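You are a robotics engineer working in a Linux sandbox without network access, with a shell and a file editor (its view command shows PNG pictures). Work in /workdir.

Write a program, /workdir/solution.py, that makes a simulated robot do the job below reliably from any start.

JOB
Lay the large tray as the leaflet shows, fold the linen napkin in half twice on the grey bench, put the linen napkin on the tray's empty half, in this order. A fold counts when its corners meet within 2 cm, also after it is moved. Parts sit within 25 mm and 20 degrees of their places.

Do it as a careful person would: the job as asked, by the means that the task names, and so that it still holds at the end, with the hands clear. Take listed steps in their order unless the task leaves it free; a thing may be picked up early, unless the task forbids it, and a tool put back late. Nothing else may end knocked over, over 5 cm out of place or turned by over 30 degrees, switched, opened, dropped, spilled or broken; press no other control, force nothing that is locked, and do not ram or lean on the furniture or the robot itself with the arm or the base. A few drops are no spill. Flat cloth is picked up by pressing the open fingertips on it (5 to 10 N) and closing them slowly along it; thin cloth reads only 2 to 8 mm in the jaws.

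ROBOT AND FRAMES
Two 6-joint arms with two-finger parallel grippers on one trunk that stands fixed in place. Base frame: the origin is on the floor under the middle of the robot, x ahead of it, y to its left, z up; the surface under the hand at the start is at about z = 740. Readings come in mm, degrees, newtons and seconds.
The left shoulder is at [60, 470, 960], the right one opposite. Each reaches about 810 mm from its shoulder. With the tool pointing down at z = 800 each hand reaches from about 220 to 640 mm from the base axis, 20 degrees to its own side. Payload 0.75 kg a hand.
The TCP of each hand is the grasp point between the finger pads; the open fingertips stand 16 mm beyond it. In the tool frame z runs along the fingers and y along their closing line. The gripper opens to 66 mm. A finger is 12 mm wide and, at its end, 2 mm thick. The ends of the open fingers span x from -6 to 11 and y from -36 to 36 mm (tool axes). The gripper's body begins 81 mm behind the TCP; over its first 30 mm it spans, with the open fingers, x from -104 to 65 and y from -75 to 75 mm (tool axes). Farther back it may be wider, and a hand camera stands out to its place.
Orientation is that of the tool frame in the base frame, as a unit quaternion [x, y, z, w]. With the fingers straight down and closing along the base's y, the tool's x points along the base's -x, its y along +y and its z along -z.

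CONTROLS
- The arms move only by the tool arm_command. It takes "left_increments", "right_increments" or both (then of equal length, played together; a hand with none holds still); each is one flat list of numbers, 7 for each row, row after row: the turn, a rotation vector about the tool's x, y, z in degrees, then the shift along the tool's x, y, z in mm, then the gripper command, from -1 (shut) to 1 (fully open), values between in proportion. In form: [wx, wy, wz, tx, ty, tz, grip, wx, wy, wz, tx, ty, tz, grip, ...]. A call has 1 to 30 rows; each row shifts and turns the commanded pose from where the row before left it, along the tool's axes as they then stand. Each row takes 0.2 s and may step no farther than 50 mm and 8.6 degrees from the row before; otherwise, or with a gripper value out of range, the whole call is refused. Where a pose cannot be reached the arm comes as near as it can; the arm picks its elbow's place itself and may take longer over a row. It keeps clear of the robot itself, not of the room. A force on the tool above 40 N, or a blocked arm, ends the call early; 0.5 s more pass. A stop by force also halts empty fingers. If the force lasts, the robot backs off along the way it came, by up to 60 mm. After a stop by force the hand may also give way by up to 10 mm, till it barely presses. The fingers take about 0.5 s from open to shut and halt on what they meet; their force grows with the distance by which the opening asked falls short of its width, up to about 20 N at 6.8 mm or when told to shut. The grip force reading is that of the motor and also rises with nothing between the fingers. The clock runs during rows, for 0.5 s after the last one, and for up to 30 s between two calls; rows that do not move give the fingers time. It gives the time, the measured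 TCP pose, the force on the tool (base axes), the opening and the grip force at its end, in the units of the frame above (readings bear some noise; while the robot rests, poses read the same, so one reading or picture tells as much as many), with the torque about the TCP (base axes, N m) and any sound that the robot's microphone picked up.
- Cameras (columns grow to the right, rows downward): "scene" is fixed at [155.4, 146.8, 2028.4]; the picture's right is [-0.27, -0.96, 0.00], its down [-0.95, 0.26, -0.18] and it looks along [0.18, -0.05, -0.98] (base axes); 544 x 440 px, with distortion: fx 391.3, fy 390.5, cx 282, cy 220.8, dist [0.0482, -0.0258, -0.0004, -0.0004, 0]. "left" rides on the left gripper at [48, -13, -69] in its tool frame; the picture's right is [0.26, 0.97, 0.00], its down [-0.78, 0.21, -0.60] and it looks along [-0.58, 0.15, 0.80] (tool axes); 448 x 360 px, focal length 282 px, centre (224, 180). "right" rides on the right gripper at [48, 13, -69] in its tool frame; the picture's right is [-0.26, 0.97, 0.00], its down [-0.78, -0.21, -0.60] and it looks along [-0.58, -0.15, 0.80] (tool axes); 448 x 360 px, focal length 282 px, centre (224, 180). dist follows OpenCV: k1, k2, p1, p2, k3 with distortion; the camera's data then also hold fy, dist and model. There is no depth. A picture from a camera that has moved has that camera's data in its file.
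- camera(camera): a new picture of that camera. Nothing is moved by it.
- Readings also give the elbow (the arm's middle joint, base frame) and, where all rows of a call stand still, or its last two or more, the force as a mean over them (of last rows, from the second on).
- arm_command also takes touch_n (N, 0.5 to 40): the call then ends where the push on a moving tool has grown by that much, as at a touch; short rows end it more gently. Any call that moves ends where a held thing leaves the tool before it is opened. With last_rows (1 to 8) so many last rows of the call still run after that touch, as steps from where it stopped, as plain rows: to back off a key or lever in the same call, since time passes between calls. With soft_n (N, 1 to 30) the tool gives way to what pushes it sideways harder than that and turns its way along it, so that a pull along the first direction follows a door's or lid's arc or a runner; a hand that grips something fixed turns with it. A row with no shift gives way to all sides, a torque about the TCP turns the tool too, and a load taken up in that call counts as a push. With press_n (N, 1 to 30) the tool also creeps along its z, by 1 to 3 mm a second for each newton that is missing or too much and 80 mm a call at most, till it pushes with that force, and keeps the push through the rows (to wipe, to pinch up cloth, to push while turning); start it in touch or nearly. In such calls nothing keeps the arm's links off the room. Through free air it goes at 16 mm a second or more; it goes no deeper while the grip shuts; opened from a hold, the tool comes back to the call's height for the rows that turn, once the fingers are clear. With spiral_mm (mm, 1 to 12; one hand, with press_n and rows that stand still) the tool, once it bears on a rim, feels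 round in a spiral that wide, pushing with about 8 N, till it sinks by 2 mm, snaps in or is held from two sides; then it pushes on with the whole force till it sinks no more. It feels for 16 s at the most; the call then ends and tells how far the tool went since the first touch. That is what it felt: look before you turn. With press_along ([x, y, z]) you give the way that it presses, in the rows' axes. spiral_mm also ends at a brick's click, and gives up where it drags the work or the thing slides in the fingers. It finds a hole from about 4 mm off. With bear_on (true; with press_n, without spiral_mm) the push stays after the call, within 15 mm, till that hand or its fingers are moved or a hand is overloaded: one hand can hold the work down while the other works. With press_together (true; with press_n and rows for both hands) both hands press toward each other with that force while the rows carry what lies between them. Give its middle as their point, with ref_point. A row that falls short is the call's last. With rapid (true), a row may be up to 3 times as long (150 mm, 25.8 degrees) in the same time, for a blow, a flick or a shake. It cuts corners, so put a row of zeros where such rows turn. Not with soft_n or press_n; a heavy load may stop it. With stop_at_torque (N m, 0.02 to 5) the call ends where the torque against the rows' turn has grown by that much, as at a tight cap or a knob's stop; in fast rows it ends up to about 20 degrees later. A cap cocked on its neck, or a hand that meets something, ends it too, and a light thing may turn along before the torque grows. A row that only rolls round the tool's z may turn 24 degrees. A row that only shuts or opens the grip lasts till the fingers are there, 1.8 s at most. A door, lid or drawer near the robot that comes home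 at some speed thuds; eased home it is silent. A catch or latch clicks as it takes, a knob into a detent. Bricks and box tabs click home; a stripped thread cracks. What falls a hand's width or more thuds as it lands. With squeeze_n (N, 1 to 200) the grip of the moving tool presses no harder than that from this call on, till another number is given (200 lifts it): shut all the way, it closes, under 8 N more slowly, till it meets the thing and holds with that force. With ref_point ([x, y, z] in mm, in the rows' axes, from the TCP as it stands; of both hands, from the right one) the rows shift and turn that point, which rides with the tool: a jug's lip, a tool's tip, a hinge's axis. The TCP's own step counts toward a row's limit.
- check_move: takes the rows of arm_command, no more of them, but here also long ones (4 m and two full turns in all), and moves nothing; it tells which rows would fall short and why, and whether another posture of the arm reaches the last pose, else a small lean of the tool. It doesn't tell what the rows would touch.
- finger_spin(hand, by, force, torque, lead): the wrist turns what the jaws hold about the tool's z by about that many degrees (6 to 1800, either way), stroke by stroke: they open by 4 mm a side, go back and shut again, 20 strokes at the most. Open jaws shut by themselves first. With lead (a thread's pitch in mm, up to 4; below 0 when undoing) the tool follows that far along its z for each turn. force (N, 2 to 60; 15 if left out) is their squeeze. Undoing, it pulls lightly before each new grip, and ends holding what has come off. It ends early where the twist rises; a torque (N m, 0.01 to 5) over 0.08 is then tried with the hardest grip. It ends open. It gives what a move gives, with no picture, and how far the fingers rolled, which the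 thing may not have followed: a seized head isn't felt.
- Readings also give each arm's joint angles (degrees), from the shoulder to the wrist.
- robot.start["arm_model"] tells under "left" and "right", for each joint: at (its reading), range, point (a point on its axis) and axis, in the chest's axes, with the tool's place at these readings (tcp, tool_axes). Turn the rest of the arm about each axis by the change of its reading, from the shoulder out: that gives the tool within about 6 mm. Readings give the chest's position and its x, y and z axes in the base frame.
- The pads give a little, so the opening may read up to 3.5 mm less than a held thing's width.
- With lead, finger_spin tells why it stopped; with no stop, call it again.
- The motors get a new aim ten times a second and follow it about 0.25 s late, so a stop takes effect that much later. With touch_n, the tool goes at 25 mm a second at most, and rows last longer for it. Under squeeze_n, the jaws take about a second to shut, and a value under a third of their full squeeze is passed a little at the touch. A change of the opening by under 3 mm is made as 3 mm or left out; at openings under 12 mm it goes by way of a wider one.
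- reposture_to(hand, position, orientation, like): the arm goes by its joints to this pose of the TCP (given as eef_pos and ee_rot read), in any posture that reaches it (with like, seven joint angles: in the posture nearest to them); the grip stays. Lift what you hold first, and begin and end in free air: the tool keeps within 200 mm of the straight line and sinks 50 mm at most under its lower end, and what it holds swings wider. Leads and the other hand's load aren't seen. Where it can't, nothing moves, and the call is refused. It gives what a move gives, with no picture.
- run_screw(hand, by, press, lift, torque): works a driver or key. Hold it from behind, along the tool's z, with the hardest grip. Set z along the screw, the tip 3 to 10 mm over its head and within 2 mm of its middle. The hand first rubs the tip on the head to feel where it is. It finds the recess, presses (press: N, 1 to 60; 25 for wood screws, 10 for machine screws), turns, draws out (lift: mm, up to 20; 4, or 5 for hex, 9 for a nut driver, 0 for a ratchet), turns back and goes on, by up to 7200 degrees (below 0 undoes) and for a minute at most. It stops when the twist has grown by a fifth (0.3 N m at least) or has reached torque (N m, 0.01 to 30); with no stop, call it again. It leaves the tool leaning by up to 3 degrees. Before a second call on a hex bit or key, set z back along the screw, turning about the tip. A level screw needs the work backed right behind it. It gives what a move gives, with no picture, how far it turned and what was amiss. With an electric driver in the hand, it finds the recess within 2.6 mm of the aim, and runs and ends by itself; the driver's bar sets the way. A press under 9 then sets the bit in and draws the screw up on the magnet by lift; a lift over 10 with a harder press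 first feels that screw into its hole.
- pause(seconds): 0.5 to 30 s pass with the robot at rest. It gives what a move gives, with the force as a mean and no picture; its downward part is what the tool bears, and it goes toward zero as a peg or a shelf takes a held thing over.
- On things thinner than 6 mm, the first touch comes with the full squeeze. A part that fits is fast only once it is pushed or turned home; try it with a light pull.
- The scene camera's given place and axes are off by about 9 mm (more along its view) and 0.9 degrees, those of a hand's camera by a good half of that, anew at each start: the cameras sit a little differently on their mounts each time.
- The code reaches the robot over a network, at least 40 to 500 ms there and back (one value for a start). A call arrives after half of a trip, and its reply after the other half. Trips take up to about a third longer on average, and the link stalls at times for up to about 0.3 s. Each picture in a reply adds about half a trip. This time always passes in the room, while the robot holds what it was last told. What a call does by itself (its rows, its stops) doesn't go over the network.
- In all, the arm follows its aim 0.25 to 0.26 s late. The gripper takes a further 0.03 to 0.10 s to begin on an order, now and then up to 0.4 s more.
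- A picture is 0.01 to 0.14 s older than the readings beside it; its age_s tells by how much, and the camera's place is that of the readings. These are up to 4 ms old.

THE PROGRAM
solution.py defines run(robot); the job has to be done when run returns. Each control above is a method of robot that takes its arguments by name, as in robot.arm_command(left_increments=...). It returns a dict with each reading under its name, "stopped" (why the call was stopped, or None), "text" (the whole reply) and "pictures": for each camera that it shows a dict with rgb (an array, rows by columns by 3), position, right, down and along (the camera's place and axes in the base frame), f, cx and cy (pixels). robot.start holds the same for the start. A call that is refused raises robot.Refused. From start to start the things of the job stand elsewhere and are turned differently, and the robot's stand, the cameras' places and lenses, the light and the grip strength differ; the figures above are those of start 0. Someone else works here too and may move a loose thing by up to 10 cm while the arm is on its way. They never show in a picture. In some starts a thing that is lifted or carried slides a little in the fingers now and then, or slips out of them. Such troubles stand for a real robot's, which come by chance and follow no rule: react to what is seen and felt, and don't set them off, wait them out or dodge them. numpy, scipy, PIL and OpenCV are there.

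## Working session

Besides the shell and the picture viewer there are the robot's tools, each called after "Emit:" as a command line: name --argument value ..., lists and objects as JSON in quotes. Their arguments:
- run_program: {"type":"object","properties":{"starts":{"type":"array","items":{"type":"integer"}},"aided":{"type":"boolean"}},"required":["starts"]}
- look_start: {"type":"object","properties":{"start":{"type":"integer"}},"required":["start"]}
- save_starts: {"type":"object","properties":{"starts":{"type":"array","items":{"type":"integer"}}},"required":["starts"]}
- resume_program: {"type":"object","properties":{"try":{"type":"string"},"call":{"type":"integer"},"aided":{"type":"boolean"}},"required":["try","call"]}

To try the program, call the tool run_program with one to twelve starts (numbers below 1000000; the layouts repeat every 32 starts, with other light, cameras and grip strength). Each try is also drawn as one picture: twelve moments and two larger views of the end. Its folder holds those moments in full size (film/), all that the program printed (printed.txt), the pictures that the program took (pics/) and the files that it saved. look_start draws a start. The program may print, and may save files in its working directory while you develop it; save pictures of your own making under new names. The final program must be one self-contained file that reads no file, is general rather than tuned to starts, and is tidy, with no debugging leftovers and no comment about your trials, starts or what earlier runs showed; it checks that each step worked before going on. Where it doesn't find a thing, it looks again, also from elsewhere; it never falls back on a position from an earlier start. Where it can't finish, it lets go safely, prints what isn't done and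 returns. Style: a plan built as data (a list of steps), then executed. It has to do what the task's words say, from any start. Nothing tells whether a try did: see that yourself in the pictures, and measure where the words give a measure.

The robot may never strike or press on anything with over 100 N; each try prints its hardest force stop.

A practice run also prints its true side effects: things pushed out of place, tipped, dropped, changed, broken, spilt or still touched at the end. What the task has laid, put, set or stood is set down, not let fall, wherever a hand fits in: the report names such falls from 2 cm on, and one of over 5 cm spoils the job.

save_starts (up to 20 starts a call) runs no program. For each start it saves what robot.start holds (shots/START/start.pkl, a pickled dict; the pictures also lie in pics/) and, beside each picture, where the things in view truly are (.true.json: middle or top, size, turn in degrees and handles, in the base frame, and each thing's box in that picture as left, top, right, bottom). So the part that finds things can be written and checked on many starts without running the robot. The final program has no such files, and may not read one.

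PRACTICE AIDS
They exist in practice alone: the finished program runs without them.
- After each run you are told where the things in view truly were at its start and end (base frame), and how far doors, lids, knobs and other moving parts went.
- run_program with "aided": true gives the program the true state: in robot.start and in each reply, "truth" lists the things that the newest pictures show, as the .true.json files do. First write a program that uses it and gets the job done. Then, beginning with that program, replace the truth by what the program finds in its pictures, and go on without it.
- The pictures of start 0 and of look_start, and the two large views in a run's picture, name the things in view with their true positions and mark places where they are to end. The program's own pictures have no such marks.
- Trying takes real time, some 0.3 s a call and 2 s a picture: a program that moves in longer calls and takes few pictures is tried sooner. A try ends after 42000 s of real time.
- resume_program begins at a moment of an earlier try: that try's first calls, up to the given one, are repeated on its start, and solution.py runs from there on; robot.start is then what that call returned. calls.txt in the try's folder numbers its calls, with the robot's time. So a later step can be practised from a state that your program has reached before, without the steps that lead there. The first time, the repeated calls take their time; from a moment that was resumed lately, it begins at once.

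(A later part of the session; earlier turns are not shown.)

Emit:
run_program --starts '[352,353,354,355,360,361,362,363,366,367]' --aided true

```text
start 352: the program ran to its end; ended at 576 s after 259 calls; force stops 1, the hardest at 43 N; side effects: none; picture: runs/058_start352/film.png
truly, at the start (base frame, mm): green saucer middle [326.0, 265.0, 751.0], turned -85.0 degrees; green cup middle [639.0, 252.0, 771.0], turned 117.0 degrees; sugar sachet middle [566.0, -303.0, 781.0], turned -78.0 degrees; linen napkin middle [400.0, -50.0, 740.0], its own corners [[255.0, 85.0, 740.0], [265.0, -195.0, 740.0], [545.0, -185.0, 740.0], [535.0, 95.0, 740.0]], 100% lying open; grey bench top [560.0, -150.0, 740.0], turned -90.0 degrees; tray's empty half top [390.0, -332.0, 748.0], turned -90.0 degrees; large wooden tray middle [390.0, -415.0, 748.0], turned -90.0 degrees
truly, at the end (base frame, mm): green saucer middle [424.0, -498.0, 759.0], turned -84.0 degrees; green cup middle [406.0, -501.0, 786.0], turned -173.0 degrees; sugar sachet middle [310.0, -500.0, 750.0], turned 0.0 degrees; linen napkin middle [398.0, -63.0, 743.0], its own corners [[269.0, 66.0, 740.0], [357.0, -152.0, 740.0], [527.0, -181.0, 741.0], [442.0, 32.0, 740.0]], 27% lying open; grey bench top [560.0, -150.0, 740.0], turned -90.0 degrees; tray's empty half top [390.0, -332.0, 748.0], turned -90.0 degrees; large wooden tray middle [390.0, -415.0, 748.0], turned -90.0 degrees
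Could not fold the napkin in half: the napkin cannot be made out anywhere.
Not done: fold the napkin in half; fold the napkin in half again; make the napkin's corners meet; put the napkin on the tray's empty half; make the napkin's corners meet on the tray; see that the tray is still laid.

start 353: the program ran to its end; ended at 577 s after 277 calls; force stops 0; side effects: none; picture: runs/058_start353/film.png
truly, at the start (base frame, mm): green saucer middle [337.0, 254.0, 751.0], turned -117.0 degrees; green cup middle [594.0, 213.0, 771.0], turned 32.0 degrees; sugar sachet middle [635.0, -357.0, 781.0], turned -95.0 degrees; linen napkin middle [450.0, -50.0, 740.0], its own corners [[305.0, 85.0, 740.0], [315.0, -195.0, 740.0], [595.0, -185.0, 740.0], [585.0, 95.0, 740.0]], 100% lying open; grey bench top [610.0, -150.0, 740.0], turned -90.0 degrees; tray's empty half top [440.0, -332.0, 748.0], turned -90.0 degrees
truly, at the end (base frame, mm): green saucer middle [479.0, -496.0, 759.0], turned -117.0 degrees; green cup middle [466.0, -497.0, 786.0], turned -171.0 degrees; sugar sachet middle [361.0, -499.0, 750.0], turned 0.0 degrees; linen napkin middle [452.0, -41.0, 742.0], its own corners [[350.0, 53.0, 740.0], [333.0, -168.0, 740.0], [550.0, -139.0, 740.0], [573.0, 88.0, 740.0]], 35% lying open; grey bench top [610.0, -150.0, 740.0], turned -90.0 degrees; tray's empty half top [440.0, -332.0, 748.0], turned -90.0 degrees; large wooden tray middle [440.0, -415.0, 748.0], turned -90.0 degrees
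Could not fold the napkin in half: the napkin cannot be made out anywhere.
Not done: fold the napkin in half; fold the napkin in half again; make the napkin's corners meet; put the napkin on the tray's empty half; make the napkin's corners meet on the tray; see that the tray is still laid.

start 354: the program ran to its end; ended at 606 s after 263 calls; force stops 0; side effects: none; picture: runs/058_start354/film.png
truly, at the start (base frame, mm): green saucer middle [366.0, 304.0, 751.0], turned -102.0 degrees; green cup middle [646.0, 290.0, 771.0], turned 149.0 degrees; sugar sachet middle [629.0, -267.0, 781.0], turned -84.0 degrees; linen napkin middle [450.0, 50.0, 740.0], its own corners [[305.0, 185.0, 740.0], [315.0, -95.0, 740.0], [595.0, -85.0, 740.0], [585.0, 195.0, 740.0]], 100% lying open; tray's empty half top [440.0, -232.0, 748.0], turned -90.0 degrees; large wooden tray middle [440.0, -315.0, 748.0], turned -90.0 degrees; sugar holder middle [629.0, -267.0, 752.0], turned -84.0 degrees
truly, at the end (base frame, mm): green saucer middle [472.0, -398.0, 759.0], turned -99.0 degrees; green cup middle [457.0, -398.0, 786.0], turned -177.0 degrees; sugar sachet middle [355.0, -401.0, 750.0], turned 2.0 degrees; linen napkin middle [586.0, 156.0, 744.0], its own corners [[510.0, 213.0, 741.0], [450.0, 78.0, 750.0], [665.0, 50.0, 741.0], [612.0, 271.0, 759.0]], 37% lying open; tray's empty half top [440.0, -232.0, 748.0], turned -90.0 degrees; large wooden tray middle [440.0, -315.0, 748.0], turned -90.0 degrees
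Could not fold the napkin in half: the napkin cannot be made out anywhere.
Not done: fold the napkin in half; fold the napkin in half again; make the napkin's corners meet; put the napkin on the tray's empty half; make the napkin's corners meet on the tray; see that the tray is still laid.

start 355: the program ran to its end; ended at 608 s after 284 calls; force stops 0; side effects: none; picture: runs/058_start355/film.png
truly, at the start (base frame, mm): green saucer middle [417.0, 437.0, 751.0], turned 99.0 degrees; green cup middle [656.0, 191.0, 771.0], turned 133.0 degrees; sugar sachet middle [572.0, -59.0, 781.0], turned -113.0 degrees; linen napkin middle [343.0, 234.0, 740.0], its own corners [[204.0, 375.0, 740.0], [202.0, 95.0, 740.0], [482.0, 93.0, 740.0], [484.0, 373.0, 740.0]], 100% lying open; grey bench top [560.0, 100.0, 740.0], turned -90.0 degrees; tray's empty half top [390.0, -82.0, 748.0], turned -90.0 degrees; brass finial middle [400.0, -890.0, 775.0], turned -90.0 degrees; brass finial middle [450.0, -890.0, 775.0], turned -90.0 degrees; dark post middle [450.0, -940.0, 830.0], turned -90.0 degrees; drip needle middle [499.0, -942.0, 805.0], turned -90.0 degrees; post board middle [420.0, -940.0, 757.0], turned -90.0 degrees
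truly, at the end (base frame, mm): green saucer middle [427.0, -250.0, 759.0], turned 93.0 degrees; green cup middle [415.0, -248.0, 786.0], turned 177.0 degrees; sugar sachet middle [310.0, -262.0, 750.0], turned -174.0 degrees; linen napkin middle [353.0, 223.0, 743.0], its own corners [[226.0, 340.0, 740.0], [251.0, 148.0, 742.0], [481.0, 95.0, 740.0], [435.0, 317.0, 740.0]], 36% lying open; grey bench top [560.0, 100.0, 740.0], turned -90.0 degrees; tray's empty half top [390.0, -82.0, 748.0], turned -90.0 degrees
Could not fold the napkin in half: the napkin cannot be made out anywhere.
Not done: fold the napkin in half; fold the napkin in half again; make the napkin's corners meet; put the napkin on the tray's empty half; make the napkin's corners meet on the tray; see that the tray is still laid.

start 360: the program ran to its end; ended at 557 s after 237 calls; force stops 0; side effects: none; picture: runs/058_start360/film.png
truly, at the start (base frame, mm): green saucer middle [335.0, 175.0, 751.0], turned 176.0 degrees; green cup middle [521.0, 274.0, 771.0], turned 164.0 degrees; sugar sachet middle [625.0, -260.0, 781.0], turned -106.0 degrees; linen napkin middle [450.0, -50.0, 740.0], its own corners [[305.0, 85.0, 740.0], [315.0, -195.0, 740.0], [595.0, -185.0, 740.0], [585.0, 95.0, 740.0]], 100% lying open; grey bench top [610.0, -150.0, 740.0], turned -90.0 degrees; tray's empty half top [440.0, -332.0, 748.0], turned -90.0 degrees; large wooden tray middle [440.0, -415.0, 748.0], turned -90.0 degrees; sugar holder middle [625.0, -260.0, 752.0], turned -106.0 degrees
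truly, at the end (base frame, mm): green saucer middle [476.0, -499.0, 759.0], turned 176.0 degrees; green cup middle [461.0, -496.0, 786.0], turned -177.0 degrees; sugar sachet middle [361.0, -503.0, 750.0], turned -180.0 degrees; linen napkin middle [453.0, -48.0, 743.0], its own corners [[323.0, 80.0, 740.0], [349.0, -82.0, 740.0], [583.0, -176.0, 741.0], [546.0, 10.0, 740.0]], 28% lying open; grey bench top [610.0, -150.0, 740.0], turned -90.0 degrees; tray's empty half top [440.0, -332.0, 748.0], turned -90.0 degrees; large wooden tray middle [440.0, -415.0, 748.0], turned -90.0 degrees
Could not fold the napkin in half: the napkin cannot be made out anywhere.
Not done: fold the napkin in half; fold the napkin in half again; make the napkin's corners meet; put the napkin on the tray's empty half; make the napkin's corners meet on the tray; see that the tray is still laid.

start 361: the program ran to its end; ended at 621 s after 290 calls; force stops 0; side effects: none; picture: runs/058_start361/film.png
truly, at the start (base frame, mm): green saucer middle [356.0, 323.0, 751.0], turned -86.0 degrees; green cup middle [665.0, 180.0, 771.0], turned -74.0 degrees; sugar sachet middle [629.0, -223.0, 781.0], turned -75.0 degrees; linen napkin middle [442.0, 42.0, 740.0], its own corners [[290.0, 168.0, 740.0], [316.0, -110.0, 740.0], [594.0, -84.0, 740.0], [568.0, 194.0, 740.0]], 100% lying open; grey bench top [610.0, -50.0, 740.0], turned -90.0 degrees; tray's empty half top [440.0, -232.0, 748.0], turned -90.0 degrees; brass finial middle [400.0, -1040.0, 775.0], turned -90.0 degrees; brass finial middle [450.0, -1040.0, 775.0], turned -90.0 degrees; brass finial middle [500.0, -1040.0, 775.0], turned -90.0 degrees; dark post middle [500.0, -1090.0, 830.0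], turned -90.0 degrees
truly, at the end (base frame, mm): green saucer middle [470.0, -395.0, 759.0], turned -77.0 degrees; green cup middle [452.0, -395.0, 786.0], turned 172.0 degrees; sugar sachet middle [355.0, -384.0, 750.0], turned 179.0 degrees; linen napkin middle [448.0, 46.0, 743.0], its own corners [[318.0, 174.0, 740.0], [358.0, -47.0, 740.0], [577.0, -85.0, 740.0], [530.0, 144.0, 740.0]], 39% lying open; grey bench top [610.0, -50.0, 740.0], turned -90.0 degrees; tray's empty half top [441.0, -222.0, 748.0], turned -91.0 degrees; large wooden tray middle [439.0, -305.0, 748.0], turned -91.0 degrees
Could not fold the napkin in half: the napkin cannot be made out anywhere.
Not done: fold the napkin in half; fold the napkin in half again; make the napkin's corners meet; put the napkin on the tray's empty half; make the napkin's corners meet on the tray; see that the tray is still laid.

start 362: the program ran to its end; ended at 511 s after 214 calls; force stops 0; side effects: none; picture: runs/058_start362/film.png
truly, at the start (base frame, mm): green saucer middle [368.0, 233.0, 751.0], turned -86.0 degrees; green cup middle [552.0, 271.0, 771.0], turned 130.0 degrees; sugar sachet middle [582.0, -230.0, 781.0], turned -88.0 degrees; linen napkin middle [381.0, -53.0, 740.0], its own corners [[248.0, 94.0, 740.0], [234.0, -186.0, 740.0], [514.0, -200.0, 740.0], [528.0, 80.0, 740.0]], 100% lying open; grey bench top [560.0, -150.0, 740.0], turned -90.0 degrees; tray's empty half top [390.0, -332.0, 748.0], turned -90.0 degrees; large wooden tray middle [390.0, -415.0, 748.0], turned -90.0 degrees; sugar holder middle [582.0, -230.0, 752.0], turned -88.0 degrees; leaflet middle [732.0, -438.0, 873.0], turned -92.0 degrees
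truly, at the end (base frame, mm): green saucer middle [426.0, -497.0, 759.0], turned -85.0 degrees; green cup middle [406.0, -494.0, 786.0], turned -178.0 degrees; sugar sachet middle [312.0, -503.0, 750.0], turned -179.0 degrees; linen napkin middle [387.0, -55.0, 742.0], its own corners [[262.0, 86.0, 742.0], [274.0, -74.0, 740.0], [508.0, -195.0, 740.0], [438.0, -72.0, 741.0]], 28% lying open; grey bench top [560.0, -150.0, 740.0], turned -90.0 degrees; tray's empty half top [390.0, -332.0, 748.0], turned -90.0 degrees; large wooden tray middle [390.0, -415.0, 748.0], turned -90.0 degrees
Could not see that the napkin lies flat: no hand reaches the napkin's corner.
Not done: see that the napkin lies flat; fold the napkin in half; fold the napkin in half again; make the napkin's corners meet; put the napkin on the tray's empty half; make the napkin's corners meet on the tray; see that the tray is still laid.

start 363: the program ran to its end; ended at 916 s after 389 calls; force stops 0; side effects: none; picture: runs/058_start363/film.png
truly, at the start (base frame, mm): green saucer middle [400.0, 396.0, 751.0], turned -84.0 degrees; green cup middle [582.0, 274.0, 771.0], turned -81.0 degrees; sugar sachet middle [566.0, -218.0, 781.0], turned -94.0 degrees; linen napkin middle [386.0, 16.0, 740.0], its own corners [[239.0, 149.0, 740.0], [254.0, -131.0, 740.0], [533.0, -116.0, 740.0], [518.0, 163.0, 740.0]], 100% lying open; grey bench top [560.0, -100.0, 740.0], turned -90.0 degrees; tray's empty half top [390.0, -282.0, 748.0], turned -90.0 degrees; large wooden tray middle [390.0, -365.0, 748.0], turned -90.0 degrees; sugar holder middle [566.0, -218.0, 752.0], turned -94.0 degrees
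truly, at the end (base frame, mm): green saucer middle [429.0, -453.0, 759.0], turned -82.0 degrees; green cup middle [418.0, -453.0, 786.0], turned -176.0 degrees; sugar sachet middle [312.0, -451.0, 750.0], turned -1.0 degrees; linen napkin middle [395.0, -279.0, 755.0], its own corners [[348.0, -224.0, 751.0], [355.0, -231.0, 771.0], [360.0, -210.0, 750.0], [355.0, -221.0, 748.0]], 15% lying open; grey bench top [560.0, -100.0, 740.0], turned -90.0 degrees; tray's empty half top [390.0, -282.0, 748.0], turned -90.0 degrees; large wooden tray middle [390.0, -365.0, 748.0], turned -90.0 degrees
The napkin's corners are not seen to meet.

start 366: the program ran to its end; ended at 579 s after 266 calls; force stops 0; side effects: none; picture: runs/058_start366/film.png
truly, at the start (base frame, mm): green saucer middle [417.0, 218.0, 751.0], turned -5.0 degrees; green cup middle [601.0, 197.0, 771.0], turned 30.0 degrees; sugar sachet middle [579.0, -360.0, 781.0], turned -71.0 degrees; linen napkin middle [375.0, -53.0, 740.0], its own corners [[245.0, 97.0, 740.0], [225.0, -183.0, 740.0], [505.0, -203.0, 740.0], [525.0, 77.0, 740.0]], 100% lying open; grey bench top [560.0, -150.0, 740.0], turned -90.0 degrees; tray's empty half top [390.0, -332.0, 748.0], turned -90.0 degrees; large wooden tray middle [390.0, -415.0, 748.0], turned -90.0 degrees; sugar holder middle [579.0, -360.0, 752.0], turned -71.0 degrees; leaflet middle [796.0, -331.0, 873.0], turned -88.0 degrees
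truly, at the end (base frame, mm): green saucer middle [424.0, -499.0, 759.0], turned -3.0 degrees; green cup middle [405.0, -501.0, 786.0], turned -171.0 degrees; sugar sachet middle [307.0, -500.0, 750.0], turned 0.0 degrees; linen napkin middle [426.0, -13.0, 743.0], its own corners [[286.0, 93.0, 740.0], [349.0, -111.0, 740.0], [567.0, -130.0, 740.0], [493.0, 75.0, 740.0]], 33% lying open; grey bench top [560.0, -150.0, 740.0], turned -90.0 degrees; tray's empty half top [390.0, -332.0, 748.0], turned -90.0 degrees; large wooden tray middle [390.0, -415.0, 748.0], turned -90.0 degrees
Could not fold the napkin in half: the napkin cannot be made out anywhere.
Not done: fold the napkin in half; fold the napkin in half again; make the napkin's corners meet; put the napkin on the tray's empty half; make the napkin's corners meet on the tray; see that the tray is still laid.

start 367: the program ran to its end; ended at 488 s after 234 calls; force stops 0; side effects: none; picture: runs/058_start367/film.png
truly, at the start (base frame, mm): green saucer middle [418.0, 281.0, 751.0], turned 174.0 degrees; green cup middle [701.0, 187.0, 771.0], turned 86.0 degrees; sugar sachet middle [621.0, -116.0, 781.0], turned -87.0 degrees; linen napkin middle [450.0, 50.0, 740.0], its own corners [[305.0, 185.0, 740.0], [315.0, -95.0, 740.0], [595.0, -85.0, 740.0], [585.0, 195.0, 740.0]], 100% lying open; grey bench top [610.0, -50.0, 740.0], turned -90.0 degrees; tray's empty half top [440.0, -232.0, 748.0], turned -90.0 degrees; large wooden tray middle [440.0, -315.0, 748.0], turned -90.0 degrees; sugar holder middle [621.0, -116.0, 752.0], turned -87.0 degrees; leaflet middle [793.0, -252.0, 873.0], turned -96.0 degrees
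truly, at the end (base frame, mm): green saucer middle [476.0, -398.0, 759.0], turned 171.0 degrees; green cup middle [456.0, -399.0, 786.0], turned -172.0 degrees; sugar sachet middle [360.0, -396.0, 750.0], turned 0.0 degrees; linen napkin middle [487.0, 15.0, 744.0], its own corners [[389.0, 128.0, 750.0], [410.0, -59.0, 740.0], [599.0, -111.0, 742.0], [555.0, 108.0, 740.0]], 26% lying open; grey bench top [610.0, -50.0, 740.0], turned -90.0 degrees; tray's empty half top [440.0, -232.0, 748.0], turned -90.0 degrees; large wooden tray middle [440.0, -315.0, 748.0], turned -90.0 degrees
Could not see that the napkin lies flat: no hand reaches the napkin's corner.
Not done: see that the napkin lies flat; fold the napkin in half; fold the napkin in half again; make the napkin's corners meet; put the napkin on the tray's empty half; make the napkin's corners meet on the tray; see that the tray is still laid.
```

```bash
cd /workdir && ls && wc -l src/*.py && cat mk.sh && cat src/g_plan.py
```

```text
an1.py
an10.py
an11.py
an12.py
an13.py
an14.py
an15.py
an16.py
an17.py
an18.py
an19.py
an2.py
an3.py
an4.py
an5.py
an6.py
an7.py
an8.py
an9.py
ca.py
cache.py
cal.json
cam.py
cb.py
cc.py
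cd.py
crop.py
dry.py
dry2.py
dry3.py
dv.py
exp.py
exp16.py
exp22.py
exp23.py
exp24.py
exp26.py
exp27.py
exp28.py
exp35.py
expB.py
expres.py
expres_base.py
fake.py
fk.py
lay.py
lib0.py
lib1.py
lib2.py
lib2_old.py
mk.sh
mkres.py
mkres2.py
mkres3.py
nt.sh
pics
pre.py
regress.py
res.sh
res2.py
runs
sheet.py
shots
solution.py
src
src_027
src_028
src_029
src_030
src_031
src_034
src_035
src_036
src_037
src_038
src_040
src_041
src_041pre
src_053
src_tmp_before_rewrite
start0
sub.py
sw.py
t1.py
t10.py
t11.py
t12.py
t13.py
t14.py
t15.py
t16.py
t17.py
t18.py
t19.py
t2.py
t20.py
t21.py
t22.py
t23.py
t24.py
t25.py
t26.py
t27.py
t28.py
t29.py
t3.py
t30.py
t31.py
t32.py
t33.py
t34.py
t35.py
t36.py
t37.py
t38.py
t39.py
t4.py
t40.py
t41.py
t42.py
t43.py
t44.py
t45.py
t46.py
t47.py
t48.py
t49.py
t5.py
t50.py
t51.py
t52.py
t53.py
t54.py
t55.py
t56.py
t57.py
t58.py
t59.py
t6.py
t60.py
t61.py
t62.py
t63.py
t64.py
t65.py
t66.py
t67.py
t67a.py
t7.py
t8.py
t9.py
tmp
vw.py
  378 src/a_base.py
  118 src/b_see.py
  306 src/c_things.py
  232 src/d_table.py
  157 src/e_dishes.py
  388 src/f_cloth.py
   71 src/f_zdev.py
  149 src/g_plan.py
 1799 total
#!/bin/bash
# mk.sh [exp.py]  -> solution.py with logging;  mk.sh final -> tidy file
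cd /workdir
if [ "$1" = final ]; then cat $(ls src/*.py | grep -v zdev) | grep -v '# dev$' > solution.py
else cat src/*.py ${1:-/dev/null} > solution.py; fi
python3 -c "import ast;ast.parse(open('solution.py').read())"


# The steps and the plan

def take_napkin(table, action, aim):
    """Pinches the napkin where the action's plan says, looking again and trying again where that is needed."""
    rig, napkin, doubted = table.rig, table.napkin, None
    for _ in range(6):
        poses = take_aim(table, action.plan(table, aim), doubted is not None and gap(doubted, napkin.centre) < 12)
        doubted = None if poses else napkin.centre
        if poses:
            if action.take(rig, poses) and action.run_through(rig, napkin):
                return table.locate(napkin)
            release(rig, poses)
        table.locate(napkin)
    raise Trouble("the napkin cannot be picked up")


def smooth_out(table):
    """If the napkin has got rumpled, draws opposite corners back to where they lay till it is seen to lie flat."""
    napkin, centre, yaw = table.napkin, table.napkin.centre, wrap(table.napkin.yaw, 90)
    places = napkin.outline(centre, yaw) * (X + Y) + Z * BENCH_Z
    for _ in range(6):
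        TAG[0] = "smooth"  # dev
        view = table.look_at(centre, napkin.distance, 0, napkin.pitches[0])
        if table.see(napkin, view, centre, 130) and napkin.shortfall(napkin.corners) < 6:
            return
        napkin.centre, napkin.yaw = centre, yaw
        corners = napkin.extremes(table.overview())
        note("RESULT smooth", corners[:, :2].round().tolist(), napkin.shortfall(corners), gap(corners, places)); cloth(table.rig, "rumpled")  # dev
        if napkin.shortfall(corners) < 18:
            return
        pair = min([0, 2], [1, 3], key=lambda pair: gap(*corners[pair]))
        starts = corners[pair] + unit(corners.mean(0) - corners[pair]) * 14
        slide_apart(table, starts, places[pair] + unit(centre - places[pair]) * 18 - starts)


def fold(table, action, following):
    table.locate(table.napkin)
    take_napkin(table, action, following)


def even_out(table):
    """Looks closely whether the four corners meet, and slides them together for as long as they do not."""
    rig, napkin, spread = table.rig, table.napkin, np.inf
    for attempt, height in enumerate((130, 140, 150, 140)):
        corner, across = napkin.corners[1], napkin.yaw + 45
        arm = corner_hold(table, rig.arms, corner, across)[0]
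        table.send(*corner_hold(table, [arm], corner, across, 0, vec(40, 0, -height)))
        TAG[0] = "tips"  # dev
        tips = napkin.tips(rig.look(arm))
        note("RESULT tips", None if tips is None else gap(*tips), "true", true_spread(rig))  # dev
        if tips is None:
            table.locate(napkin)
            continue
        spread = gap(*tips)
        if attempt == 3 or spread < min(15 + 3 * napkin.slides, 20):
            break
        slide_together(table, arm, tips)
    if spread > 22:
        print("The napkin's corners are not seen to meet.")


def put_napkin(table, action, right, back):
    table.locate(table.tray)
    table.locate(table.napkin)
    goal = table.tray.spot(right, back)
    take_napkin(table, action, goal)
    note("RESULT carry", table.napkin.centre - goal, table.napkin.yaw)  # dev
    if gap(table.napkin.centre, goal) > 50:
        raise Trouble("the napkin lies off the middle of the tray's empty half")


def confirm(table, *parts):
    amiss = first_amiss(table, parts, 9)
    if amiss:
        raise Trouble(f"the {amiss[0].name} has left its place")


def saucer_place(table):
    return table.tray.spot(88, 39), 0


def cup_place(table):
    """The cup stands in the saucer's well with its handle toward the robot."""
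    return table.saucer.centre + Z * 4, table.tray.yaw + 180


def sachet_place(table):
    """The sachet goes a little farther forward where the saucer would leave no room for a finger."""
    spot, backward = table.tray.spot(86, -79), polar(table.tray.yaw)
    return spot - backward * np.clip(117 - (table.saucer.centre - spot) @ backward, 0, 10), table.tray.yaw + 90


def make_plan(table):
    """The job as a list of steps: what each does in words, its function and what that is given."""
    saucer, cup, sachet = (table.saucer, saucer_place), (table.cup, cup_place), (table.sachet, sachet_place)
    first = Fold(half=124, insets=(16, 16), nearer=(4.5, 0), opening=57, bias=2.5, low=7, taut=1, thickness=0,
                 lays=(range(360, 461, 20), range(-120, 161, 20), range(-115, -64, 10), (145, 165, 185)))
    second = Fold(half=46, insets=(21, 12), nearer=(1.5, 0.5), opening=60, bias=0.5, low=13, taut=0, thickness=1.85,
                  lays=(range(380, 531, 15), range(-60, 161, 20), (-15, 0, 15), (178, 205, 230)))
    drag = Drag()
    return [
        ("calibrate the arms and the cameras", calibrate),
        ("find the things on the bench", survey),
        ("set the saucer on the tray", lay, saucer),
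        ("set the cup on the saucer", lay, saucer, cup),
        ("lay the sugar sachet in front of the saucer", lay, saucer, cup, sachet),
        ("see that the napkin lies flat", smooth_out),
        ("fold the napkin in half", fold, first, second),
        ("fold the napkin in half again", fold, second, drag),
        ("make the napkin's corners meet", even_out),
        ("put the napkin on the tray's empty half", put_napkin, drag, -95, 8),
        ("make the napkin's corners meet on the tray", even_out),
        ("see that the tray is still laid", confirm, saucer, cup, sachet),
    ]


def let_go_safely(table):
    """Sets down whatever a hand still holds and takes both hands clear."""
    rig = table.rig
    for arm in rig.arms:
        arm.push = 0.0
        position, axes = arm.pose
        if arm.grip < -0.9 and arm.width > 0.7:
            lower(rig, arm, (at_height(position, BENCH_Z + 25), axes), 8)
            rig.jaws([arm], arm.width + 12, squeeze_n=200)
        if position[2] < BENCH_Z + 120:
            rig.move(arm, at_height(arm.pose[0], BENCH_Z + 140), step=15)
    table.park(*rig.arms)


@dev  # dev
def run(robot):
    table = Table(Rig(robot))
    begin(table)  # dev
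    plan = make_plan(table)
    for index, (name, step, *details) in enumerate(plan):
        try:
            step(table, *details)
            done(table, name)  # dev
        except Exception as reason:
            if not isinstance(reason, Trouble): note(traceback.format_exc())  # dev
            print(f"Could not {name}: {reason}.")
            print("Not done:", "; ".join(entry[0] for entry in plan[index:]) + ".")
            note("TROUBLE", name, reason)  # dev
            break
    let_go_safely(table)
    snap(table.rig, "final", "scene")  # dev
```

```bash
cd /workdir && cat src/f_cloth.py
```

```text
# Handling cloth

def tip_pose(point, axes):
    """The tool pose that puts the fingertips' lowest corners on cloth lying at the point."""
    corner = np.clip(axes[..., 2, :1] * -60, -6, 6)
    return point - axes[..., 0] * corner - axes[..., 2] * (TIP + 1.5), axes


def tip_of(pose):
    return pose[0] - tip_pose(np.zeros(3), pose[1])[0]


def leaning(direction, degrees):
    """The turn that moves a hand's body toward the direction."""
    return spin(np.cross(Z, direction), degrees)


def press(rig, poses, force):
    """Presses the fingertips on at the poses, tilted just as these say."""
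    for push in (1.0, force):
        for arm in poses:
            arm.push = push
        rig.follow({arm: [pose] for arm, pose in poses.items()}, step=3, touching=True)
    for _ in range(3):
        tilts = {arm: np.degrees(axes[2, 1] - arm.pose[1][2, 1]) for arm, (_, axes) in poses.items()}
        note("tilts", np.array(list(tilts.values())).round(2).tolist())  # dev
        if max(map(abs, tilts.values())) < 0.25:
            break
        rows = {}
        for arm, tilt in tilts.items():
            position, axes = arm.aim
            back = -tilt - 0.1 * np.sign(tilt) if abs(tilt) > 0.15 else 0
            turned = leaning(unit(at_height(axes[:, 1], 0)), back) @ axes
            rows[arm] = [(position + (axes - turned)[:, 2] * TIP, turned, arm.grip)] * 2
        rig.send(rows)


def close_slowly(rig, poses, opening, drift):
    """Shuts the pressed fingers; the hands drift by this vector for each millimetre that they close."""
    widths, rows = (opening, *np.arange(opening - 4, 12, -4), 0, 0, 0), {}
    for arm, (position, axes) in poses.items():
        pressed, first, *aims = arm.aims_along([(position + drift * (opening - width), axes) for width in widths])
        rows[arm] = [(pressed[0] + aim[0] - first[0], pressed[1] @ first[1].T @ aim[1], width / 33 - 1)
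                     for aim, width in zip(aims, widths[1:])]
    return rig.send(rows)


def hold_above(rig, poses, height, step):
    for arm in poses:
        arm.push = 0.0
    return rig.follow({arm: [(p + Z * height, axes)] for arm, (p, axes) in poses.items()}, step=step)


def descend(rig, poses, opening):
    for arm in poses:
        arm.grip = opening / 33 - 1
    for height, step in ((30, 20), (12, 8), (5, 5)):
        hold_above(rig, poses, height, step)
    note("above", *[(tip_of(arm.pose) - tip_of(pose)) for arm, pose in poses.items()])  # dev


def holds_cloth(arm):
    return 0.7 < arm.width < 10


def pinch(rig, poses, opening, force, drift=np.zeros(3)):
    """Presses the open fingertips on the cloth and closes them slowly along it; tells whether all hands hold it."""
    descend(rig, poses, opening)
    for _ in range(3):
        press(rig, poses, force)
        before = {arm: arm.pose for arm in poses}  # dev
        if not close_slowly(rig, poses, opening, drift):
            break
        closed = opening - min(arm.width for arm in poses)
        poses, opening = {arm: (p + drift * closed, axes) for arm, (p, axes) in poses.items()}, opening - closed
        for arm in poses:
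            arm.grip = opening / 33 - 1
    note_pinch(rig, poses, before); snap(rig, "pinch", *[arm.name for arm in poses]); cloth(rig, "pinch")  # dev
    for arm in poses:
        arm.push = 0.0
    return all(map(holds_cloth, poses))


def release(rig, poses):
    """Puts pinched cloth back where it was taken up, and lets go of it."""
    if any(arm.grip < -0.9 for arm in poses):
        hold_above(rig, poses, 5, 12)
        rig.jaws(poses, 16)
        hold_above(rig, poses, 50, 10)


def hover(table, poses):
    """Takes the hands to where their cameras look down on their poses on the napkin."""
    rig, napkin = table.rig, table.napkin
    table.park(*[arm for arm in rig.arms if arm not in poses])
    for arm in sorted(poses, key=lambda arm: gap(arm.pose[0], napkin.centre)):
        position, axes = poses[arm]
        backward = unit(at_height(axes[:, 0], 0))
        shifts = np.linspace(1, 0, 8)[:, None] * np.clip(100 - (position - napkin.centre) @ backward, 0, 70)
        spots, arm.grip = position + Z * 130 + backward * shifts, 1.0
        rig.travel({arm: (spots[np.minimum(arm.slack(spots, axes), 2).argmax()], axes)}, table.blocks(), rest=3)


def take_aim(table, poses, sure):
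    """The poses on the napkin, corrected by what each hand sees from above them; None if the napkin has moved."""
    hover(table, poses)
    corrected = {}
    for arm, (position, axes) in poses.items():
        TAG[0] = "hover napkin"  # dev
        tip = tip_of((position, axes))
        seen = table.napkin.as_seen(table.rig.look(arm), tip)
        if seen is None and not sure:
            return None
        corrected[arm] = position if seen is None else position + seen - tip, axes
    return corrected


class Fold:
    """A fold that both hands make: they pinch up its line near both ends, let the halves hang and lay them down."""

    def __init__(self, half, insets, nearer, opening, bias, low, taut, thickness, lays):
        """The hands pinch at most half from the line's middle, and the insets from the napkin's left and right edge.

        Each aims a little nearer to the robot, since pressed fingertips slide ahead and hanging cloth shifts.
        The bias keeps the upper half a little shorter, so that the edges under it stay in sight.
        Jaws that read less than the thickness have missed a layer.
        The lays are the ranges of x, y and heading at which the line may end, and of how far it trails till there."""
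        self.half = self.widest = half
        self.insets, self.nearer, self.opening, self.bias = insets, nearer, opening, bias
        self.low, self.taut, self.thickness, self.lays = low, taut, thickness, np.transpose(combos(*lays))
        self.ridge = opening / 2  # the cloth between the fingers
        self.drop = NAPKIN_SIDE / 2 - self.ridge - 5  # the cloth that hangs under them
        self.trail = NAPKIN_SIDE / 4 - self.ridge  # from them back to the middle of the laid napkin

    @property
    def pitches(self):
        """The pitches toward each other at which the hands do not meet."""
        pitches = np.arange(-8.0, 49, 4)
        return pitches[hull(*tip_pose(np.zeros(3), tool(0, pitches)))[..., 0].max(-1) < self.half - 6]

    def pose(self, arm, middle, angle, pitch, lean=0.0, half=None):
        """A hand's pose at its end of the line, which runs from the right hand toward angle."""
        axes = spin(polar(angle), lean) @ tool(angle + 90 + 90 * arm.side, pitch)
        return tip_pose(middle + polar(angle) * (half or self.half) * arm.side, axes)

    def eases(self, arm, middles, angles, leans, blocks):
        """The ease of each line (first axis) with each pitch (second) and lean (third)."""
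        pose = self.pose(arm, middles[:, None, None], angles[:, None, None], self.pitches[:, None], leans)
        return ease(arm, *pose, blocks, self.opening / 2)

    def prospect(self, table, middles, creases):
        """How easily both hands would pinch napkins with these middles whose creases lie toward these headings."""
        eases = [self.eases(arm, middles, creases + 180, vec(0), table.blocks()) for arm in table.rig.arms]
        return np.minimum(*(each.max((1, 2)) for each in eases))

    def plan(self, table, following):
        """Sets the line, where to lay the fold down with an eye on the following step, and each hand's tilts."""
        rig, corners, blocks = table.rig, table.napkin.corners, table.blocks()
        self.angle = heading(corners[0] - corners[1] + corners[3] - corners[2]) + 90
        left, right = (table.napkin.waist - corners[:2].mean(0)) @ polar(self.angle) + vec(-1, 1) * self.insets
        self.half = np.clip((left - right) / 2, 28, self.widest)
        self.middle = at_height(corners[:2].mean(0), BENCH_Z) + polar(self.angle) * (left - self.half)
        ends, aheads, runs = at_height(self.lays[:, :3], BENCH_Z), polar(self.lays[:, 2]), self.lays[:, 3:]
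        area = np.stack([ends + aheads * forward + np.cross(Z, aheads) * side * (self.half + 16)
                         for forward in np.linspace(15 - runs, self.ridge + 10, 5)
                         for side in np.linspace(-1, 1, 7)], 1)
        inside = np.minimum(area[..., 0] - table.front, PLATFORM.beside(area) - 50)
        free = np.min([inside, *[block.beside(area) for block in blocks]], axis=(0, 2)) > 8
        if not free.any():
            raise Trouble("there is no room to lay the napkin down")
        ends, aheads, runs = ends[free], aheads[free], runs[free]
        angles, tops = wrap(heading(aheads), 180) + 90, ends - aheads * runs + Z * (self.drop + 14)
        leans = np.arange(-30.0, 31, 10)
        signed = leans * np.sign(aheads[:, :1])
        worst = np.minimum(following.prospect(table, ends - aheads * self.trail, heading(aheads)), ENOUGH)
        score, choices, index = runs[:, 0] / 12, {}, np.arange(len(ends))
        for arm in rig.arms:
            high, *lows = (self.eases(arm, middles, angles, signed[:, None], blocks) * 1.8
                           for middles in (tops, ends + Z * 5, ends + aheads * (self.ridge + 10) + Z * 5))
            first = self.eases(arm, self.middle[None], vec(self.angle), vec(0), blocks)
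            each = np.minimum(np.minimum(first, high.max(-1, keepdims=True)), np.minimum(np.minimum(*lows), ENOUGH))
            liking = np.minimum(leans, 21) / 10 - np.abs(self.pitches[:, None] - 14) / 30
            pitch, lean = np.unravel_index((each + liking).reshape(len(ends), -1).argmax(1), liking.shape)
            start = (np.minimum(high[index, pitch], ENOUGH) + leans / 10).argmax(1)
            choices[arm] = np.c_[self.pitches[pitch], signed[index, start], signed[index, lean]]
            worst, score = np.minimum(worst, each[index, pitch, lean]), score + liking[pitch, lean] + leans[start] / 15
        best = np.argmax(worst + 3 * np.minimum(worst, 4) + score)
        note("plan fold", self.middle, self.angle, "to", ends[best], angles[best], *[choices[arm][best] for arm in rig.arms], "ease", worst[best], "run", runs[best, 0], "half", self.half)  # dev
        if worst[best] < -3:
            raise Trouble("the hands cannot fold the napkin from where it lies")
        self.top, self.end, self.end_angle, self.ahead = tops[best], ends[best], angles[best], aheads[best]
        self.hands = {arm: choices[arm][best] for arm in rig.arms}
        middle = self.middle - spin(Z, self.angle - self.end_angle) @ self.ahead * self.bias
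        return {arm: self.pose(arm, middle - X * nearer, self.angle, self.hands[arm][0])
                for arm, nearer in zip(rig.arms, self.nearer)}

    def take(self, rig, poses):
        """Pinches the line and lifts it a little; a hand that comes up with too little pinches again, less widely."""
        again = poses
        for share, thickness in ((1, self.thickness), (0.65, 0), (0.8, 0)):
            if share < 1:
                hold_above(rig, poses, 4, 8)
                rig.jaws(again, self.opening * share)
            if pinch(rig, again, self.opening * share, 11):
                hold_above(rig, poses, 3, 2)
                note("REL eased", *[a.width for a in rig.arms])  # dev
                hold_above(rig, poses, 25, 6)
                note("REL raised", *[a.width for a in rig.arms]); PROBE(self, rig)  # dev
            again = {arm: pose for arm, pose in poses.items() if not holds_cloth(arm) or arm.width < thickness}
            if not again:
                return True
        return False

    def within_reach(self, arm, middle, angle, stage, half):
        """A hand's pose at a stage from 0 (pinch) over 1 (top) to 2 (end), leaning as planned or as it can."""
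        (pitch, high, low), changes = self.hands[arm], np.arange(-20.0, 21, 4)
        lean = np.interp(stage, (0, 1, 2), (0, high, low))
        positions, axes = self.pose(arm, middle, angle, pitch, lean + changes, half)
        best = np.argmax(np.minimum(arm.slack(positions, axes), 3) - np.abs(changes) / 10)
        if changes[best]: note("lean changed", arm.name, stage, changes[best], arm.slack(positions, axes)[[5, best]])  # dev
        return positions[best], axes[best]

    def run_through(self, rig, napkin):
        """With the line pinched, lifts it till the halves hang, trails them down on the bench and lets go."""
        tips = [tip_of(arm.pose) for arm in rig.arms]
        middle, half = at_height(np.mean(tips, axis=0), BENCH_Z), gap(*tips) / 2 + self.taut
        angle, up = self.angle + wrap(heading(tips[0] - tips[1]) - self.angle), at_height(middle, self.top[2])
        top, end, ahead, last = self.top, self.end, self.ahead, self.end_angle

        def go(keys, half=half, **options):
            paths = {arm: [self.within_reach(arm, *key, half) for key in keys] for arm in rig.arms}
            return rig.follow(paths, **options)
        lift = [(up + (top - up) * t, angle + (last - angle) * t, t) for t in np.linspace(0, 1, 7)]
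        if go(lift, step=18, swing=5, rest=2) and all(map(holds_cloth, rig.arms)):
            go(lift[-1:], step=18, swing=5, rest=2)
        note("REL up", *[a.width for a in rig.arms], rig.reply["stopped"])  # dev
        if not all(map(holds_cloth, rig.arms)):
            return False
        snap(rig, "hang", "left", "right")  # dev
        glide = gap(top, end) - self.drop + 30
        down = [(top + ahead * min(glide - 5, 90) - Z * 32, last, 1.2), (top + ahead * glide - Z * 35, last, 1.3),
                (top + ahead * (glide + 37) - Z * 66, last, 1.6), (end - ahead * 8 + Z * (self.low + 5), last, 2),
                (end + Z * self.low, last, 2)]
        if go(down, step=14):
            go(down[-2:], step=14)
        note("REL laid", *[a.width for a in rig.arms], rig.reply["stopped"]); snap(rig, "laid", "right"); cloth(rig, "laid")  # dev
        rig.jaws(rig.arms, 14)
        go([(end + ahead * (self.ridge + 10) + Z * z, last, 2) for z in (self.low, 40)], step=10, rest=0)
        go([(end + ahead * (self.ridge + 10) + Z * 100, last, 2)], max(half, 100), step=20, rest=0)
        napkin.folds += 1
        napkin.centre, napkin.yaw = end - ahead * self.trail, heading(ahead) + 90 * (2 - napkin.folds)
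        return True


class Drag:
    """One hand draws the folded napkin along by its closed corner, so that the layers stay together.

    One fingertip pins all layers down while the other one ploughs the crease up against it."""

    opening, depth, aside = 44, 34, 22

    @staticmethod
    def poses(points, yaws, sides, pitches, leans):
        return tip_pose(points, leaning(polar(yaws), leans) @ tool(yaws + sides, pitches))

    @staticmethod
    def hand(table):
        return min(table.rig.arms, key=lambda arm: gap(arm.shoulder, table.tray.centre))

    def prospect(self, table, middles, creases):
        """How easily napkins with these middles and headings would be taken, even if letting go turns them a little."""
        grips, yaws = middles + spin(Z, creases) @ vec(62, self.aside - 54, 0), creases + 10
        sides, pitches = combos((-90, 90), range(-8, 41, 8))
        poses = self.poses(grips[:, None], yaws[:, None], sides, pitches, 3)
        return ease(self.hand(table), *poses, table.blocks(), 30).max(1) + 4

    @staticmethod
    def track(napkin, grip, goal, arrival):
        """Points for the fingertips that leave the napkin's middle at the goal, and how far it has turned at each."""
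        lead, first = gap(grip, napkin.centre), heading(grip - napkin.centre)
        t = np.linspace(0, 1, 49)[:, None]
        shares = (1 - t) ** 3, 3 * t * (1 - t) ** 2, 3 * t * t * (1 - t), t ** 3
        goal = goal + polar(arrival + 95) * 7
        end, span = goal + polar(arrival) * lead, gap(goal, napkin.centre)
        for _ in range(3):
            marks = grip, grip + polar(first) * span * 0.15, end - polar(arrival) * span * 0.6, end
            points = sum(mark * share for mark, share in zip(marks, shares))
            middles = [napkin.centre]
            for point in points[1:]:
                middles.append(point + polar(heading(middles[-1] - point)) * lead)
            end = end + at_height(goal - middles[-1], 0)
        turns = np.unwrap(heading(points - middles), period=360) - first
        gone = np.r_[0, np.cumsum(gap(points[1:], points[:-1]))]
        points[:, 2] = np.minimum(grip[2] + gone * 0.8, goal[2] + np.minimum(6 + (gone[-1] - gone) * 0.6, 32))
        return points[::4], turns[::4]

    def plan(self, table, goal):
        """Chooses the track and the hand's tilts along it; to reach far, the hand twists against the crease."""
        arm, napkin, corners, blocks = self.hand(table), table.napkin, table.napkin.corners, table.blocks()
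        crease = unit(corners[0] - corners[3])
        grip = corners[3] + crease * self.aside + np.cross(Z, crease) * self.depth
        grip[2] = table.level(napkin, napkin.centre) + 2
        sides, first, last, lean, twist = combos((-90, 90), *[range(-32, 41, 8)] * 2, (10, 20, 30), (0, -14, -28))
        outward, options = polar(heading(crease) - 90 + twist), []
        for askew in (0, -20, 20):
            points, turns = self.track(napkin, grip, goal, table.tray.yaw - 50 + askew)
            t = np.linspace(0, 1, len(points))[:, None]
            pitches = first + (last - first) * t
            leans = 2.5 + (7.5 + twist) * np.minimum(5 * t, 1) + (lean - 10 - twist) * t
            yaws = heading(outward) + turns[:, None] - twist * t
            poses = self.poses(points[:, None] - crease * twist[:, None] / 3, yaws, sides, pitches, leans)
            start = poses[0][0] + outward * self.opening / 2, poses[1][0]
            smooth = np.abs(np.diff(arm.joints(*poses), axis=0)).max((0, 2)) < 90
            eases = np.where(smooth, np.minimum(ease(arm, *poses, blocks, 30).min(0), ease(arm, *start, blocks)), -99)
            liking = lean / 15 + twist / 7 - np.abs(pitches - 8).mean(0) / 30 - np.abs(last - first) / 25
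            merits = np.minimum(eases, 6) + 2 * np.minimum(eases, 2) + liking - abs(askew) / 5
            best = merits.argmax()
            path = list(zip(poses[0][:, best], poses[1][:, best]))
            options.append((merits[best], eases[best], outward[best], path, yaws[-1, best]))
            note("option", askew, eases[best], sides[best], first[best], last[best], lean[best], twist[best], yaws[-1, best])  # dev
        _, easiest, self.outward, self.path, self.yaw = max(options, key=lambda option: option[0])
        note("option taken", easiest, self.yaw, heading(self.outward) - heading(crease) + 90)  # dev
        if easiest < -1:
            raise Trouble("no hand can draw the napkin onto the tray")
        self.arm, self.goal = arm, goal
        return {arm: (self.path[0][0] + self.outward * self.opening / 2, self.path[0][1])}

    def take(self, rig, poses):
        return pinch(rig, poses, self.opening, 5, -self.outward * 0.55)

    def run_through(self, rig, napkin):
        arm, (position, axes) = self.arm, self.path[-1]
        stopped = rig.follow({arm: self.path[1:]}, step=16)
        note("REL drawn", arm.width, stopped); snap(rig, "drawn", arm.name); cloth(rig, "drawn")  # dev
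        held = holds_cloth(arm) and not stopped
        position, axes = (position, axes) if held else arm.pose
        rig.jaws([arm], 14)
        rig.follow({arm: [(position + polar(self.yaw) * 24 + Z * z, axes) for z in (2, 80)]}, step=10)
        if held:
            napkin.centre, napkin.yaw = self.goal, self.yaw
        else:
            napkin.centre = position - polar(napkin.yaw - 55) * 50
        return held


def corner_hold(table, arms, point, across, pitch=16, offset=np.zeros(3), stroke=np.zeros(3)):
    """A hand and its pose with the fingertips astride the point along the heading across, or that offset from it."""
    askew, sides, pitches = combos(range(-45, 46, 15), (-90, 90), range(-24, 41, 4))
    positions, axes = tip_pose(point, tool(across + askew + sides, pitches))
    positions = positions + axes @ offset
    ends = np.array([positions, positions + stroke])
    eases = np.array([np.minimum(ease(arm, ends, axes, table.blocks(), 40).min(0), ENOUGH) for arm in arms])
    merits = eases + 3 * np.minimum(eases, 3) - np.abs(pitches - pitch) / 8 - np.abs(askew) / 4
    hand, best = np.unravel_index(merits.argmax(), merits.shape)
    note("plan corner", arms[hand].name, across, askew[best], sides[best], pitches[best], eases[hand, best])  # dev
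    if eases[hand, best] < 0:
        raise Trouble("no hand reaches the napkin's corner")
    return arms[hand], (positions[best], axes[best])


def slide_apart(table, starts, strokes):
    """Each hand presses its fingertips on the cloth at its start and slides the cloth along by its stroke."""
    rig = table.rig
    poses = dict(corner_hold(table, [arm], start, 0, stroke=stroke)
                 for arm, start, stroke in zip(rig.arms, starts, strokes))
    rig.travel({arm: (position + Z * 80, axes) for arm, (position, axes) in poses.items()}, table.blocks())
    descend(rig, poses, 12)
    press(rig, poses, 7)
    ends = {arm: (poses[arm][0] + stroke, poses[arm][1]) for arm, stroke in zip(rig.arms, strokes)}
    rig.follow({arm: [end] for arm, end in ends.items()}, step=8, touching=True)
    show(rig, "slid apart", *rig.arms)  # dev
    hold_above(rig, ends, 40, 8)


def slide_together(table, arm, tips):
    """Presses one fingertip on each of two tips of cloth, a little way inward, and slides them toward each other."""
    rig, opening = table.rig, min(gap(*tips) + 8, 60)
    _, pose = corner_hold(table, [arm], tips.mean(0) + polar(table.napkin.yaw - 45) * 6.5, heading(tips[1] - tips[0]))
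    table.send(arm, (pose[0] + Z * 60, pose[1]), opening)
    descend(rig, {arm: pose}, opening)
    press(rig, {arm: pose}, 7)
    snap(rig, "slide", arm.name); before = {arm: arm.pose}  # dev
    rig.jaws([arm], *np.linspace(opening, 13.5, int(opening / 4) - 2)[1:])
    note_pinch(rig, {arm: pose}, before); snap(rig, "slid", arm.name)  # dev
    hold_above(rig, {arm: pose}, 40, 8)
    table.napkin.slides += 1
```

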